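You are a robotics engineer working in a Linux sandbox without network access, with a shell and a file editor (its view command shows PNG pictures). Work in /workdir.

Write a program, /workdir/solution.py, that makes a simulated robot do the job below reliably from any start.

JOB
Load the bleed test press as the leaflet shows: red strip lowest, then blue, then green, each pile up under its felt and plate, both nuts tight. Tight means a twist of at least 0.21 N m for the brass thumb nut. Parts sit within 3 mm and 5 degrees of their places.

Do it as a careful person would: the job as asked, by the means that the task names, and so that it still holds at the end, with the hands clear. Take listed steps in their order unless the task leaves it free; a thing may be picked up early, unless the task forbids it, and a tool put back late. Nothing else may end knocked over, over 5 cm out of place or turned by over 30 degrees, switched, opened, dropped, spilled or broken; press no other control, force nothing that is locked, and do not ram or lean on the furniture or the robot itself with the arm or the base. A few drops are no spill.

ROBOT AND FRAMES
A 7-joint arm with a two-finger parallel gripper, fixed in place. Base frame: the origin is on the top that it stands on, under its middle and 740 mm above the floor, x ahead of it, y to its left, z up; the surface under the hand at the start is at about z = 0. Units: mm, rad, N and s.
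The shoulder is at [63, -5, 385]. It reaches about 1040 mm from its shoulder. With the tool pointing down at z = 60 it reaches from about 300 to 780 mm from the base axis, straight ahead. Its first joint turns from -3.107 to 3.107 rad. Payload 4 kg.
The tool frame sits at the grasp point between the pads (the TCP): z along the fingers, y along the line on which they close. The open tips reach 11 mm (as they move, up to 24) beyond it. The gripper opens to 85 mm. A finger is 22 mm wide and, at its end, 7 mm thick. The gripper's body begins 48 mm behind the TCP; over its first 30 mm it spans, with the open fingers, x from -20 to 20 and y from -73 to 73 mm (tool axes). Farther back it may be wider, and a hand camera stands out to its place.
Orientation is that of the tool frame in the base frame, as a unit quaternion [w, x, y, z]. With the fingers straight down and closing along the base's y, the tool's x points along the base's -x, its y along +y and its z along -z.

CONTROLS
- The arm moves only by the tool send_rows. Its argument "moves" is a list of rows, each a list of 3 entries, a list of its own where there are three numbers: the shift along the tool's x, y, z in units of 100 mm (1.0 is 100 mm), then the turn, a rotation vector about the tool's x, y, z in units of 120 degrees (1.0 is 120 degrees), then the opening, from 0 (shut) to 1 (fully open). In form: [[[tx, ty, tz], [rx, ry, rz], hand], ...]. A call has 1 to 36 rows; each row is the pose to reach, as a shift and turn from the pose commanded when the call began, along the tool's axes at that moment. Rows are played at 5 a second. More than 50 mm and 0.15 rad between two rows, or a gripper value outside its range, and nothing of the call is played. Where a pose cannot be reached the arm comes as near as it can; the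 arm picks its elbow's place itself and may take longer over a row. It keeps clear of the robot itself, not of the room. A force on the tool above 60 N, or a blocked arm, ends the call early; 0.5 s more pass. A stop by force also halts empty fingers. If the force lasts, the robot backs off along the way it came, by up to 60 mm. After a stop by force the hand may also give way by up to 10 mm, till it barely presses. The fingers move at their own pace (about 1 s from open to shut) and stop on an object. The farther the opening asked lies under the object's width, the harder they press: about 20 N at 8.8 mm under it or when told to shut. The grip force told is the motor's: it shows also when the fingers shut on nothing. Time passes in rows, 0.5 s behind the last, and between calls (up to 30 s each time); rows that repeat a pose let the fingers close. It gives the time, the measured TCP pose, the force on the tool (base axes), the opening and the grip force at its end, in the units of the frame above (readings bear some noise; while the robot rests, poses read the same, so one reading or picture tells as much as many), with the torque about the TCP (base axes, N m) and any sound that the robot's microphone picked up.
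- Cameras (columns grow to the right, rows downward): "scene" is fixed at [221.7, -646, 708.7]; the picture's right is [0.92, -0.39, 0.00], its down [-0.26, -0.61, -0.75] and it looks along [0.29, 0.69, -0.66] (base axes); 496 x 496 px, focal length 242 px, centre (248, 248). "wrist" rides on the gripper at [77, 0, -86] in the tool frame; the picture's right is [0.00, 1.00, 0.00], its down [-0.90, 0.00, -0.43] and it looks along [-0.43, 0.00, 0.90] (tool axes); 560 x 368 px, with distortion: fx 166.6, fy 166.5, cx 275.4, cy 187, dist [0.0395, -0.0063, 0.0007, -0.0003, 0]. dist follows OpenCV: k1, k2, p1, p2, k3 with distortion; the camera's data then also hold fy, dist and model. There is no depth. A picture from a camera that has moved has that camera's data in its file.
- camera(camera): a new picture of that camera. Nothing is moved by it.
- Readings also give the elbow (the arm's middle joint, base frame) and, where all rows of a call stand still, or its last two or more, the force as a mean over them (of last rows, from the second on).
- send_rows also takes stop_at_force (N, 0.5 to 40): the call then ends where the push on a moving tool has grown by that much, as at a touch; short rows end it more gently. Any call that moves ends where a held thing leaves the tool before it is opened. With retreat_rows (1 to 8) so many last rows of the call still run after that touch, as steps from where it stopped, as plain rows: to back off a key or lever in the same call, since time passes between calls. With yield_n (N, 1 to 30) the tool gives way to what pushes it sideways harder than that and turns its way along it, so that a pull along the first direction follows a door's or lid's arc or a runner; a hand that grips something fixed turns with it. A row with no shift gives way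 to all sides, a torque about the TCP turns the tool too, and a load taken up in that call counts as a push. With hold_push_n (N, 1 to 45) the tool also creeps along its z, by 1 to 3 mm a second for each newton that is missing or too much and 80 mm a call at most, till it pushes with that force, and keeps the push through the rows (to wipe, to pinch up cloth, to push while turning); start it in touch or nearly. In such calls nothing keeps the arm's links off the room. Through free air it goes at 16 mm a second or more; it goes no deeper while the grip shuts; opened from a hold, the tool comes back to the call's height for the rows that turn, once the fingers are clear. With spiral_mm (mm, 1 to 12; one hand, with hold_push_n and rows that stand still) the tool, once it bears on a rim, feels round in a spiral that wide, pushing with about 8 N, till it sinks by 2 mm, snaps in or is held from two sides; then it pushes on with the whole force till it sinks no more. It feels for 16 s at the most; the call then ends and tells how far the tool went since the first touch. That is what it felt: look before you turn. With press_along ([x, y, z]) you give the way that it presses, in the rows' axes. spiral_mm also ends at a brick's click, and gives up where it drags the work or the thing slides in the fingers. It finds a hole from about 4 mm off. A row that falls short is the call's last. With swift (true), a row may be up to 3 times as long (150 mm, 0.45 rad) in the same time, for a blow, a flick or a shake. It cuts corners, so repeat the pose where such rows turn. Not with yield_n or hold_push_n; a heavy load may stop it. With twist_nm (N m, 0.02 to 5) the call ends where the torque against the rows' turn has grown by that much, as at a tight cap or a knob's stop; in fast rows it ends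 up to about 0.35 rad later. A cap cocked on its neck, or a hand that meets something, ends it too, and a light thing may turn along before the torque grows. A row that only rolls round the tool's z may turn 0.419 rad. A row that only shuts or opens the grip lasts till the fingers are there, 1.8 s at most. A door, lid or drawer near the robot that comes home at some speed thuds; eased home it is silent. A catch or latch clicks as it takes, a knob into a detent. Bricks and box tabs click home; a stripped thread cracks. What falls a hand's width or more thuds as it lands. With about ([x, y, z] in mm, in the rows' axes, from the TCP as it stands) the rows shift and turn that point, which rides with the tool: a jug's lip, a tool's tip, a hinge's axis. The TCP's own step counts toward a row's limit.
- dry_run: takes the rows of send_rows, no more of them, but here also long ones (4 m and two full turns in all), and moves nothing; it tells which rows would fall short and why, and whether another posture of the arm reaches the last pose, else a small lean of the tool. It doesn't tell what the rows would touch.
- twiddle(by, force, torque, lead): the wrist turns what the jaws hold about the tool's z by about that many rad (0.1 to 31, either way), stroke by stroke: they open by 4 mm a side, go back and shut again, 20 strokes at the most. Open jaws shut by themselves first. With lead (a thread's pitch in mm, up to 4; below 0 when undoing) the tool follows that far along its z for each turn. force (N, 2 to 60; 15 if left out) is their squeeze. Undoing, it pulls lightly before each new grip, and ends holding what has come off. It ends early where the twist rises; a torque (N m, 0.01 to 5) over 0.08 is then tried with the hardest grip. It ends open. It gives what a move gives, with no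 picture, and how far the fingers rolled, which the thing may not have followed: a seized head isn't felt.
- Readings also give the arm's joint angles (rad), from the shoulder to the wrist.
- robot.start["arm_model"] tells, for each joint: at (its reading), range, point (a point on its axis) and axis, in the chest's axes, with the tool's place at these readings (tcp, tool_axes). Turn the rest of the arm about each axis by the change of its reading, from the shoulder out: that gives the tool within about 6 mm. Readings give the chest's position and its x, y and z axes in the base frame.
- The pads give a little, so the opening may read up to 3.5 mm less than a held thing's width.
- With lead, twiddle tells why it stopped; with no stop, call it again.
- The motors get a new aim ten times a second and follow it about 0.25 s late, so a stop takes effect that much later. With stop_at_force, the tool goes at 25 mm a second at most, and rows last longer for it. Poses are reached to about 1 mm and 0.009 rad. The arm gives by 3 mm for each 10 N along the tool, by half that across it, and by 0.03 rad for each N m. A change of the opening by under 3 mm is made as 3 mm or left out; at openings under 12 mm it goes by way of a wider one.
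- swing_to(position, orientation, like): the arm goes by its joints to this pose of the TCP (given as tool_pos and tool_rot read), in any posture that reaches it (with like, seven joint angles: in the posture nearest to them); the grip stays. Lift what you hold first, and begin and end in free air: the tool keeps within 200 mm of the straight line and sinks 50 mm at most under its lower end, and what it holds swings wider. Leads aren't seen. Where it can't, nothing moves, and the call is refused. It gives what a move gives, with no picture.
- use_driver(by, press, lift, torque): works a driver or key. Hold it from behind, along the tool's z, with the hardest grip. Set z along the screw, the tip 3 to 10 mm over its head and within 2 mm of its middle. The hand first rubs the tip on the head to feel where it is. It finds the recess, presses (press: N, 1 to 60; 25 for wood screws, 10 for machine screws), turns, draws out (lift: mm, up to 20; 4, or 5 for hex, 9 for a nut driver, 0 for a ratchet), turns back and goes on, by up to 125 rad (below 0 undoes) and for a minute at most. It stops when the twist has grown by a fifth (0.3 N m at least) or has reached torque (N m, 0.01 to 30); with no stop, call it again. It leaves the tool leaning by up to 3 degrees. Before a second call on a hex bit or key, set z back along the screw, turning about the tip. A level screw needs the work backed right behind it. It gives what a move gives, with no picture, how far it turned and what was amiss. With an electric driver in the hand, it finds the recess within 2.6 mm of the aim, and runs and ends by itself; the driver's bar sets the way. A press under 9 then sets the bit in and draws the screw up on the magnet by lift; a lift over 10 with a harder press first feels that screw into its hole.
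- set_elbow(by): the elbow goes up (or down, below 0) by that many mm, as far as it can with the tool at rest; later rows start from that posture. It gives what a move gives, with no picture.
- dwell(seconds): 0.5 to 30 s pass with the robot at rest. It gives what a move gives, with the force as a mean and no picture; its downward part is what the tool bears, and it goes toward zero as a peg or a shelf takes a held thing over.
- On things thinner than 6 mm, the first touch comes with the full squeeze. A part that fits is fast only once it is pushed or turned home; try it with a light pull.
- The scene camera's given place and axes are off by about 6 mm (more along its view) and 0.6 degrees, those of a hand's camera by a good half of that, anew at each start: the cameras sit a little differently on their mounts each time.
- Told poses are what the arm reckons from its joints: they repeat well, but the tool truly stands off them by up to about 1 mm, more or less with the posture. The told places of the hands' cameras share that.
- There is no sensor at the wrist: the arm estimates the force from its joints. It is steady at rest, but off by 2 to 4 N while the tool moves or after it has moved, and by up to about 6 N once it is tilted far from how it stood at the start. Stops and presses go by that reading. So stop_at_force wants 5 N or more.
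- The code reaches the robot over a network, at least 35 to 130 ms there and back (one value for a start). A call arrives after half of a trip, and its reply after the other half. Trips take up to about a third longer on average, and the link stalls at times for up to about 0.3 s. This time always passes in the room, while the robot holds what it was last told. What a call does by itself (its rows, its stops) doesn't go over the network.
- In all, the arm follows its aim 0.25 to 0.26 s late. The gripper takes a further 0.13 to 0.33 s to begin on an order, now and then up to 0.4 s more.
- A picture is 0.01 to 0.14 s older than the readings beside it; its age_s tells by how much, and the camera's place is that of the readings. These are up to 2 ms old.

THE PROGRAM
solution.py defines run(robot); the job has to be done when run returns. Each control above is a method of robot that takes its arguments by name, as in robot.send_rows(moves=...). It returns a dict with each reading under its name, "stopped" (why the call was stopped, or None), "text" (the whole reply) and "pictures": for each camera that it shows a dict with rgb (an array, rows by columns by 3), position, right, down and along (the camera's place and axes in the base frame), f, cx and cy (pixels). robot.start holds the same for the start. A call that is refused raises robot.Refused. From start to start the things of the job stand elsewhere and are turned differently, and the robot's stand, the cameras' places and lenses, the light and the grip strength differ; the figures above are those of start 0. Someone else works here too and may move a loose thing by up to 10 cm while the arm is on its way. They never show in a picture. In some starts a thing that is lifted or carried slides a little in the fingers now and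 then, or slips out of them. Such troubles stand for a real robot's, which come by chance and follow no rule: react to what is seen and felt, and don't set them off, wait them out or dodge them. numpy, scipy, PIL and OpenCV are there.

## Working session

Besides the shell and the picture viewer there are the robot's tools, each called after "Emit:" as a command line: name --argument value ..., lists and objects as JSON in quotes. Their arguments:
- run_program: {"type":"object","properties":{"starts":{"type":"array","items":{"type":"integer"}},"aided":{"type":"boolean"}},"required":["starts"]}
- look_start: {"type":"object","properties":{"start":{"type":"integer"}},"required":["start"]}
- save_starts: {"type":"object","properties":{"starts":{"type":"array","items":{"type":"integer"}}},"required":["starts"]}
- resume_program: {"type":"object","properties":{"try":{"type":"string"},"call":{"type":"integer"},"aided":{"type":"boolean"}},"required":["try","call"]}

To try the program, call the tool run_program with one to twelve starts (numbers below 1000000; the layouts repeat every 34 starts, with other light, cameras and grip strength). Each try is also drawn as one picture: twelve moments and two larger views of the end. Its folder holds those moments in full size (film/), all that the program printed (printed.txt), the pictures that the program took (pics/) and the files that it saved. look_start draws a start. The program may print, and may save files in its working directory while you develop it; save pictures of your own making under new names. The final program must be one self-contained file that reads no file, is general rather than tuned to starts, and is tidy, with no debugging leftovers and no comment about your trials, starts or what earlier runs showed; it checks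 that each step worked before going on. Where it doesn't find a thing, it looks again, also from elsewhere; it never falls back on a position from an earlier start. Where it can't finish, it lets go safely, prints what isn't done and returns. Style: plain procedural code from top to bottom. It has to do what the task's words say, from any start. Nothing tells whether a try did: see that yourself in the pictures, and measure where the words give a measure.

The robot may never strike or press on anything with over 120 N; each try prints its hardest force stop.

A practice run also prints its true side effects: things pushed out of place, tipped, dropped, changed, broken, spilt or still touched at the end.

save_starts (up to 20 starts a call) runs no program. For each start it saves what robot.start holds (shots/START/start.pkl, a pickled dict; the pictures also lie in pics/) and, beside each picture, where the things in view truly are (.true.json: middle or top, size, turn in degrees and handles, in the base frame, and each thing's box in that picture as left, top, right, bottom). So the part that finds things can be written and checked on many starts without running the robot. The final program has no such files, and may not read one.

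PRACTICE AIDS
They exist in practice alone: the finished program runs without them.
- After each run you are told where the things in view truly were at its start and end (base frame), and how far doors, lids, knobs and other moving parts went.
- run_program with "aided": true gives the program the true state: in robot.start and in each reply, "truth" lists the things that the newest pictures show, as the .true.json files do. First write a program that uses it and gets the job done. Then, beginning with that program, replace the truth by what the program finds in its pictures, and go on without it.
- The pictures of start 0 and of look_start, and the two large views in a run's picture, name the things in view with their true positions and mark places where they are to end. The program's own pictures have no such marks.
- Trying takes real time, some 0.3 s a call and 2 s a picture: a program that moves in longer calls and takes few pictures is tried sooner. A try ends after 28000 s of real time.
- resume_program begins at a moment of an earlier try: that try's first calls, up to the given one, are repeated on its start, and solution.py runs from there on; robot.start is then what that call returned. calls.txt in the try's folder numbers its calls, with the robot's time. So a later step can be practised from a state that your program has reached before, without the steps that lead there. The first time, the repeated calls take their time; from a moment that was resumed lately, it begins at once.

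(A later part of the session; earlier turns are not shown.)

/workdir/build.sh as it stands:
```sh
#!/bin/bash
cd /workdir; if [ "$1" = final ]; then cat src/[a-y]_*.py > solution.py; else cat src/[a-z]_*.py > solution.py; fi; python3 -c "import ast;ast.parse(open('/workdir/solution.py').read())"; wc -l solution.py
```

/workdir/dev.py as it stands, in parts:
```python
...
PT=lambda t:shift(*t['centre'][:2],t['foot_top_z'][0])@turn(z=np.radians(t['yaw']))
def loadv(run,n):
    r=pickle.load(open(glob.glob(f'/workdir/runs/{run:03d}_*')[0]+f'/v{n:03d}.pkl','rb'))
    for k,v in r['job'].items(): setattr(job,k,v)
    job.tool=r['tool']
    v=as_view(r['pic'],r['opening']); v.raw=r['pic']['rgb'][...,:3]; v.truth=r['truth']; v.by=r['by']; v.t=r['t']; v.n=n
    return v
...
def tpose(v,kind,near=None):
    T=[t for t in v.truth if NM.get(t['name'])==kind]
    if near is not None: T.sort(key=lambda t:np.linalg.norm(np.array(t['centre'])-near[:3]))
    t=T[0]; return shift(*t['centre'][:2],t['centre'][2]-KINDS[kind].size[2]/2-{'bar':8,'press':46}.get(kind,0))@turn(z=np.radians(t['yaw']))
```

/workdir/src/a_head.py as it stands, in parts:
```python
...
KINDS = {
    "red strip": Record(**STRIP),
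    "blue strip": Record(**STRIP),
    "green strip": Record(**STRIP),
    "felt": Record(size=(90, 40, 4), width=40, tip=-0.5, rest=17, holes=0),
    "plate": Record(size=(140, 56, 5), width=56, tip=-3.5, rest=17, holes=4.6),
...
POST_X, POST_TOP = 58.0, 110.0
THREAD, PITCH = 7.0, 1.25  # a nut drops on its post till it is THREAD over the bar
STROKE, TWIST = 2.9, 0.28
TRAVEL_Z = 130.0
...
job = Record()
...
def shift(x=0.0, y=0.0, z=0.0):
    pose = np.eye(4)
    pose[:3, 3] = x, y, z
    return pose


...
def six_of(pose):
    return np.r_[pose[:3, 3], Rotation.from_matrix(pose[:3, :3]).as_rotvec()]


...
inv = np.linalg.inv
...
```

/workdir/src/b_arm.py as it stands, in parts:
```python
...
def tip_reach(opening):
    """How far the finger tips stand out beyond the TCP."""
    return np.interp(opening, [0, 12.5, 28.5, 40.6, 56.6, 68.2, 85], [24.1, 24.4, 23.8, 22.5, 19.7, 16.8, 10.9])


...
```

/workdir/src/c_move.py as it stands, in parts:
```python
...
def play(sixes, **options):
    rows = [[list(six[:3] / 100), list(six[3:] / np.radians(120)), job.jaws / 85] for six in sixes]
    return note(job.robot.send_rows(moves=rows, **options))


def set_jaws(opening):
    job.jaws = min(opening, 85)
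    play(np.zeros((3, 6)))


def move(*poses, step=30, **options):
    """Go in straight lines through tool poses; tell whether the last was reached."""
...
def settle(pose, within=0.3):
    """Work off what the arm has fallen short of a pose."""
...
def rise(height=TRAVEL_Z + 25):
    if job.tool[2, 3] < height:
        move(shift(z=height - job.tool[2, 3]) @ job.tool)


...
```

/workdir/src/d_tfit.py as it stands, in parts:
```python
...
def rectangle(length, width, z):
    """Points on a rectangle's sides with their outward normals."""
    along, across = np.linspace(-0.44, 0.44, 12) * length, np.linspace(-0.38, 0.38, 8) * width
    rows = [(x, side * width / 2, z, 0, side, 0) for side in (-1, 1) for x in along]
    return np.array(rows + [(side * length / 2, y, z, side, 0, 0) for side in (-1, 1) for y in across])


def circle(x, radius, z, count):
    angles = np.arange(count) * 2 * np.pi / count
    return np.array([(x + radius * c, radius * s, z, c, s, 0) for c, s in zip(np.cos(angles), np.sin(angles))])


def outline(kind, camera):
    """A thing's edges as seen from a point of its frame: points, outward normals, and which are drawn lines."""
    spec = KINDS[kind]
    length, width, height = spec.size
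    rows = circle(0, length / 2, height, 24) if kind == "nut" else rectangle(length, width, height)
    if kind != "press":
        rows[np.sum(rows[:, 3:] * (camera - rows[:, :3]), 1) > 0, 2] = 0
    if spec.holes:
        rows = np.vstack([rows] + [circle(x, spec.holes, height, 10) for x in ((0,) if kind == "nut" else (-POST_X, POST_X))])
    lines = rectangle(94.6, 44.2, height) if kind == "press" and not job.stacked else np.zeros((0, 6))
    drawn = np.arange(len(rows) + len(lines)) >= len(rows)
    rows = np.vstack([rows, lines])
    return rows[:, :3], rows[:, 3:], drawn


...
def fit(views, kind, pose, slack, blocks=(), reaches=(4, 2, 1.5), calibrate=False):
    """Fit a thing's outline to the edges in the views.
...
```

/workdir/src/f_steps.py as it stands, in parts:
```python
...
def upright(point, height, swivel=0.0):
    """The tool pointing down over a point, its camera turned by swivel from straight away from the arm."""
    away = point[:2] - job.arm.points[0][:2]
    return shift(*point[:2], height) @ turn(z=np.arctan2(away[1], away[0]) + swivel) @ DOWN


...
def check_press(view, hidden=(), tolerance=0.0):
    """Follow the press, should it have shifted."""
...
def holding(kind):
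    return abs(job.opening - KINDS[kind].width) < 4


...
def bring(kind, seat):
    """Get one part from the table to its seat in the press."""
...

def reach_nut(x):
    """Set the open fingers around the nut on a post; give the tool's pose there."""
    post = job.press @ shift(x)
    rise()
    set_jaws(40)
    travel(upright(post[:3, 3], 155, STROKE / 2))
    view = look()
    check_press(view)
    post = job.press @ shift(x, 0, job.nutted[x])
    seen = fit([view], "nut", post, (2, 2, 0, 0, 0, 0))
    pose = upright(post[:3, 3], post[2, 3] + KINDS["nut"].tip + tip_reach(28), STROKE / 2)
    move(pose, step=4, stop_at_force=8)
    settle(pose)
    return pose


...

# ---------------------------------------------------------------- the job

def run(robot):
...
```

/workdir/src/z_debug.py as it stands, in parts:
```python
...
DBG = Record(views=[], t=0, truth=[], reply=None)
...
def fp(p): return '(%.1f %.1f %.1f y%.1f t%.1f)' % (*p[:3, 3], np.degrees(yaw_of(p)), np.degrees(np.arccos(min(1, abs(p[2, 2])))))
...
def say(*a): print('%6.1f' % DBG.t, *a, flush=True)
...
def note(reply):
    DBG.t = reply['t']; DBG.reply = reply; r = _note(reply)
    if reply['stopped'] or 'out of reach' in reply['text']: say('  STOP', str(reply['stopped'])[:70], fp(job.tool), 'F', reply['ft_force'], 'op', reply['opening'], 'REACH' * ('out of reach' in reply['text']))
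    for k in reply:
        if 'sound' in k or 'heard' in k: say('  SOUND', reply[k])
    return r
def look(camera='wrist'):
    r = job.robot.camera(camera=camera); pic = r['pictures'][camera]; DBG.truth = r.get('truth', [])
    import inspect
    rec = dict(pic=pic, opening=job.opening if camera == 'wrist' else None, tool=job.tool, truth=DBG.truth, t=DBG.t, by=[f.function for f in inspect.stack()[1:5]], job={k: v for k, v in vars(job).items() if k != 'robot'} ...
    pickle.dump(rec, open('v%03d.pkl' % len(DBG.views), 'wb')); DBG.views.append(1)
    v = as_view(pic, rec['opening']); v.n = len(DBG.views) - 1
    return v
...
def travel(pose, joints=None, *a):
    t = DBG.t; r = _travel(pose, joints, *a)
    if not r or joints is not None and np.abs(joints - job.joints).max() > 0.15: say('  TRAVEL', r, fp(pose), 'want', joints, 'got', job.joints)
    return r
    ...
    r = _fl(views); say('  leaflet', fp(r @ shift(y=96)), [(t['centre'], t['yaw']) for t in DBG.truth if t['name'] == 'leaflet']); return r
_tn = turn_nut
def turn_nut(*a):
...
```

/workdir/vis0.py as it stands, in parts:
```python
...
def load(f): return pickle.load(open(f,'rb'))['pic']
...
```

```bash
cd /workdir; df -h /workdir | tail -1; du -sh runs; python3 - <<'EOF'
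import re
def sub(f,a,b):
    s=open(f).read(); assert s.count(a)==1,(f,a,s.count(a)); open(f,'w').write(s.replace(a,b))
sub('src/a_head.py','''STROKE, TWIST = 2.9, 0.28''','''STROKE, SNUG, TIGHT = 2.9, 0.15, 0.26''')
sub('src/d_tfit.py','''    rows = circle(0, length / 2, height, 24) if kind == "nut" else rectangle(length, width, height)
    if kind != "press":
        rows[np.sum(rows[:, 3:] * (camera - rows[:, :3]), 1) > 0, 2] = 0
''','''    inset = 1.3 * ("strip" in kind)
    rows = circle(0, length / 2, height, 24) if kind == "nut" else rectangle(length - 2 * inset, width - 2 * inset, height - inset / 2)
    if kind not in ("press", "nut"):
        near = np.sum(rows[:, 3:] * (camera - rows[:, :3]), 1) > 0
        rows[near] = rectangle(length - inset, width - inset, 0)[near]
''')
s=open('src/f_steps.py').read()
a=s.index('def reach_nut'); b=s.index('# ---------------------------------------------------------------- the job')
s=s[:a]+'''def nut_grip(x, swivel=STROKE / 2):
    """The tool's pose around the nut on a post."""
    return upright((job.press @ shift(x))[:3, 3], job.nutted[x] + KINDS["nut"].tip + tip_reach(28), swivel)


def roll(angle, pace=0.4, lead=0.0, wait=0, **options):
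    angles = np.r_[np.zeros(wait), np.linspace(0, angle, int(abs(angle) / pace + 0.99) + 1)[1:]]
    return play([np.array([0, 0, lead * angle / (2 * np.pi), 0, 0, angle]) for angle in angles], **options)


def reach_nut(x):
    """Set the open fingers around the nut on a post, rolled back for a stroke."""
    rise()
    set_jaws(40)
    travel(upright((job.press @ shift(x))[:3, 3], 155))
    check_press(look())
    roll(-STROKE / 2)
    move(nut_grip(x), step=4, stop_at_force=8)
    settle(nut_grip(x))


def stroke(x, angle, pace, **options):
    """Grip the nut, turn it, let go and roll back. Give how far the hand turned and whether the nut resisted."""
    set_jaws(0)
    if not holding("nut"):
        raise RuntimeError("a nut is not on its post")
    before = job.tool
    resisted = not roll(angle, pace, PITCH, **options)
    angle = six_of(inv(before) @ job.tool)[5]
    job.nutted[x] = max(job.nutted[x] - angle * PITCH / (2 * np.pi), job.level)
    job.jaws = 35
    roll(-angle, wait=2)
    settle(nut_grip(x), 0.9)
    return angle, resisted


def tighten(x):
    """Turn a nut slowly till it stands the twist twice running; tell whether it does."""
    held = 0
    for _ in range(8):
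        angle, resisted = stroke(x, 1.2, 0.04, twist_nm=TIGHT)
        held = held + 1 if resisted else 0
        if held == 2:
            return True
    return False


def fasten_nuts():
    """Run both nuts down to the bar before either is tightened, so that the bar stays level."""
    for x in (POST_X, -POST_X):
        bring("nut", shift(x, 0, job.level + THREAD))
        job.nutted[x] = job.level + THREAD
        reach_nut(x)
        while job.nutted[x] > job.level + 1:
            stroke(x, STROKE, 0.4)
    for x in (-POST_X, POST_X):
        reach_nut(x)
        for _ in range(10):
            if stroke(x, STROKE, 0.15, twist_nm=SNUG)[1]:
                break
    tight = {}
    for x in (POST_X, -POST_X, POST_X):
        reach_nut(x)
        tight[x] = tighten(x)
    rise()
    if not all(tight.values()):
        raise RuntimeError("the nuts did not come tight")


'''+s[b:]
open('src/f_steps.py','w').write(s)
s=open('src/z_debug.py').read()
s=s[:s.index('_tn = turn_nut')]+'''_stroke = stroke
def stroke(*a, **k):
    r = _stroke(*a, **k); say('NUT', a, k, '%.2f' % r[0], r[1], job.joints, fp(job.tool)); return r
_pu = pick_up
def pick_up(*a):
    r = _pu(*a); say('PICK', a[0], r is not None, 'op', job.opening, 'grip', DBG.reply['grip_force']); return r
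_pi = put_in
def put_in(*a):
    r = _pi(*a); say('PUT', a[0], r); return r
'''
s=s.replace("'F', reply['ft_force'],","'F', reply['ft_force'], 'T', reply['ft_torque'][2],")
s=s.replace("    pickle.dump(rec, open('v%03d.pkl' % len(DBG.views), 'wb'))","    rec['pic'] = dict(pic, rgb=cv2.imencode('.png', pic['rgb'])[1])\n    pickle.dump(rec, open('v%03d.pkl' % len(DBG.views), 'wb'))")
open('src/z_debug.py','w').write(s)
sub('dev.py',"    for k,v in r['job']","    if r['pic']['rgb'].ndim<3: r['pic']['rgb']=cv2.imdecode(r['pic']['rgb'],-1)\n    for k,v in r['job']")
sub('dev.py',"""def loadv(run,n):
    r=pickle.load(open(glob.glob(f'/workdir/runs/{run:03d}_*')[0]+""","""def rundir(run): return glob.glob(f'/workdir/runs/{run:03d}_*' if isinstance(run,int) else f'/workdir/runs/{run[0]:03d}_start{run[1]}')[0]
def loadv(run,n):
    r=pickle.load(open(rundir(run)+""")
EOF
./build.sh; cat > t4.py <<'EOF'
from dev import *
for n,k in ((8,'red strip'),(9,'red strip'),(10,'red strip'),(11,'red strip'),(19,'blue strip'),(22,'blue strip'),(26,'blue strip'),(29,'blue strip'),(39,'green strip'),(41,'green strip'),(42,'green strip'),(57,'nut'),(58,'nut'),(65,'nut')):
    v=loadv(15,n); p=tpose(v,k,job.tool[:3,3]); r=fit([v],k,p,(3,3,0,0,0,3*(k!='nut'))); print(n,k,round(r.share,2),round(r.error,2),r.pose[:3,3]-p[:3,3])
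EOF
python3 t4.py
```

```text
/dev/vda        252G  1.8G   80G   3% /
262M	runs
1049 solution.py
8 red strip 1.0 0.27 [-0.4  -0.05  0.  ]
9 red strip 0.58 0.45 [-0.02 -0.6   0.  ]
10 red strip 0.58 0.66 [-1.57 -0.85  0.  ]
11 red strip 0.88 0.31 [-0.53 -0.99  0.  ]
19 blue strip 0.5 0.54 [-0.71 -0.14  0.  ]
22 blue strip 0.88 0.38 [-1.13 -0.32  0.  ]
26 blue strip 0.88 0.36 [-0.15  0.02  0.  ]
29 blue strip 0.67 0.54 [-0.13 -1.06  0.  ]
39 green strip 0.62 0.43 [-1.13 -0.51  0.  ]
41 green strip 0.71 0.49 [-0.59 -1.35  0.  ]
42 green strip 1.0 0.21 [-0.61 -0.34  0.  ]
57 nut 1.0 0.27 [-0.77 -0.32  0.  ]
58 nut 0.79 0.33 [-0.36 -1.42  0.  ]
65 nut 0.9 0.27 [-0.93 -0.86  0.  ]
```

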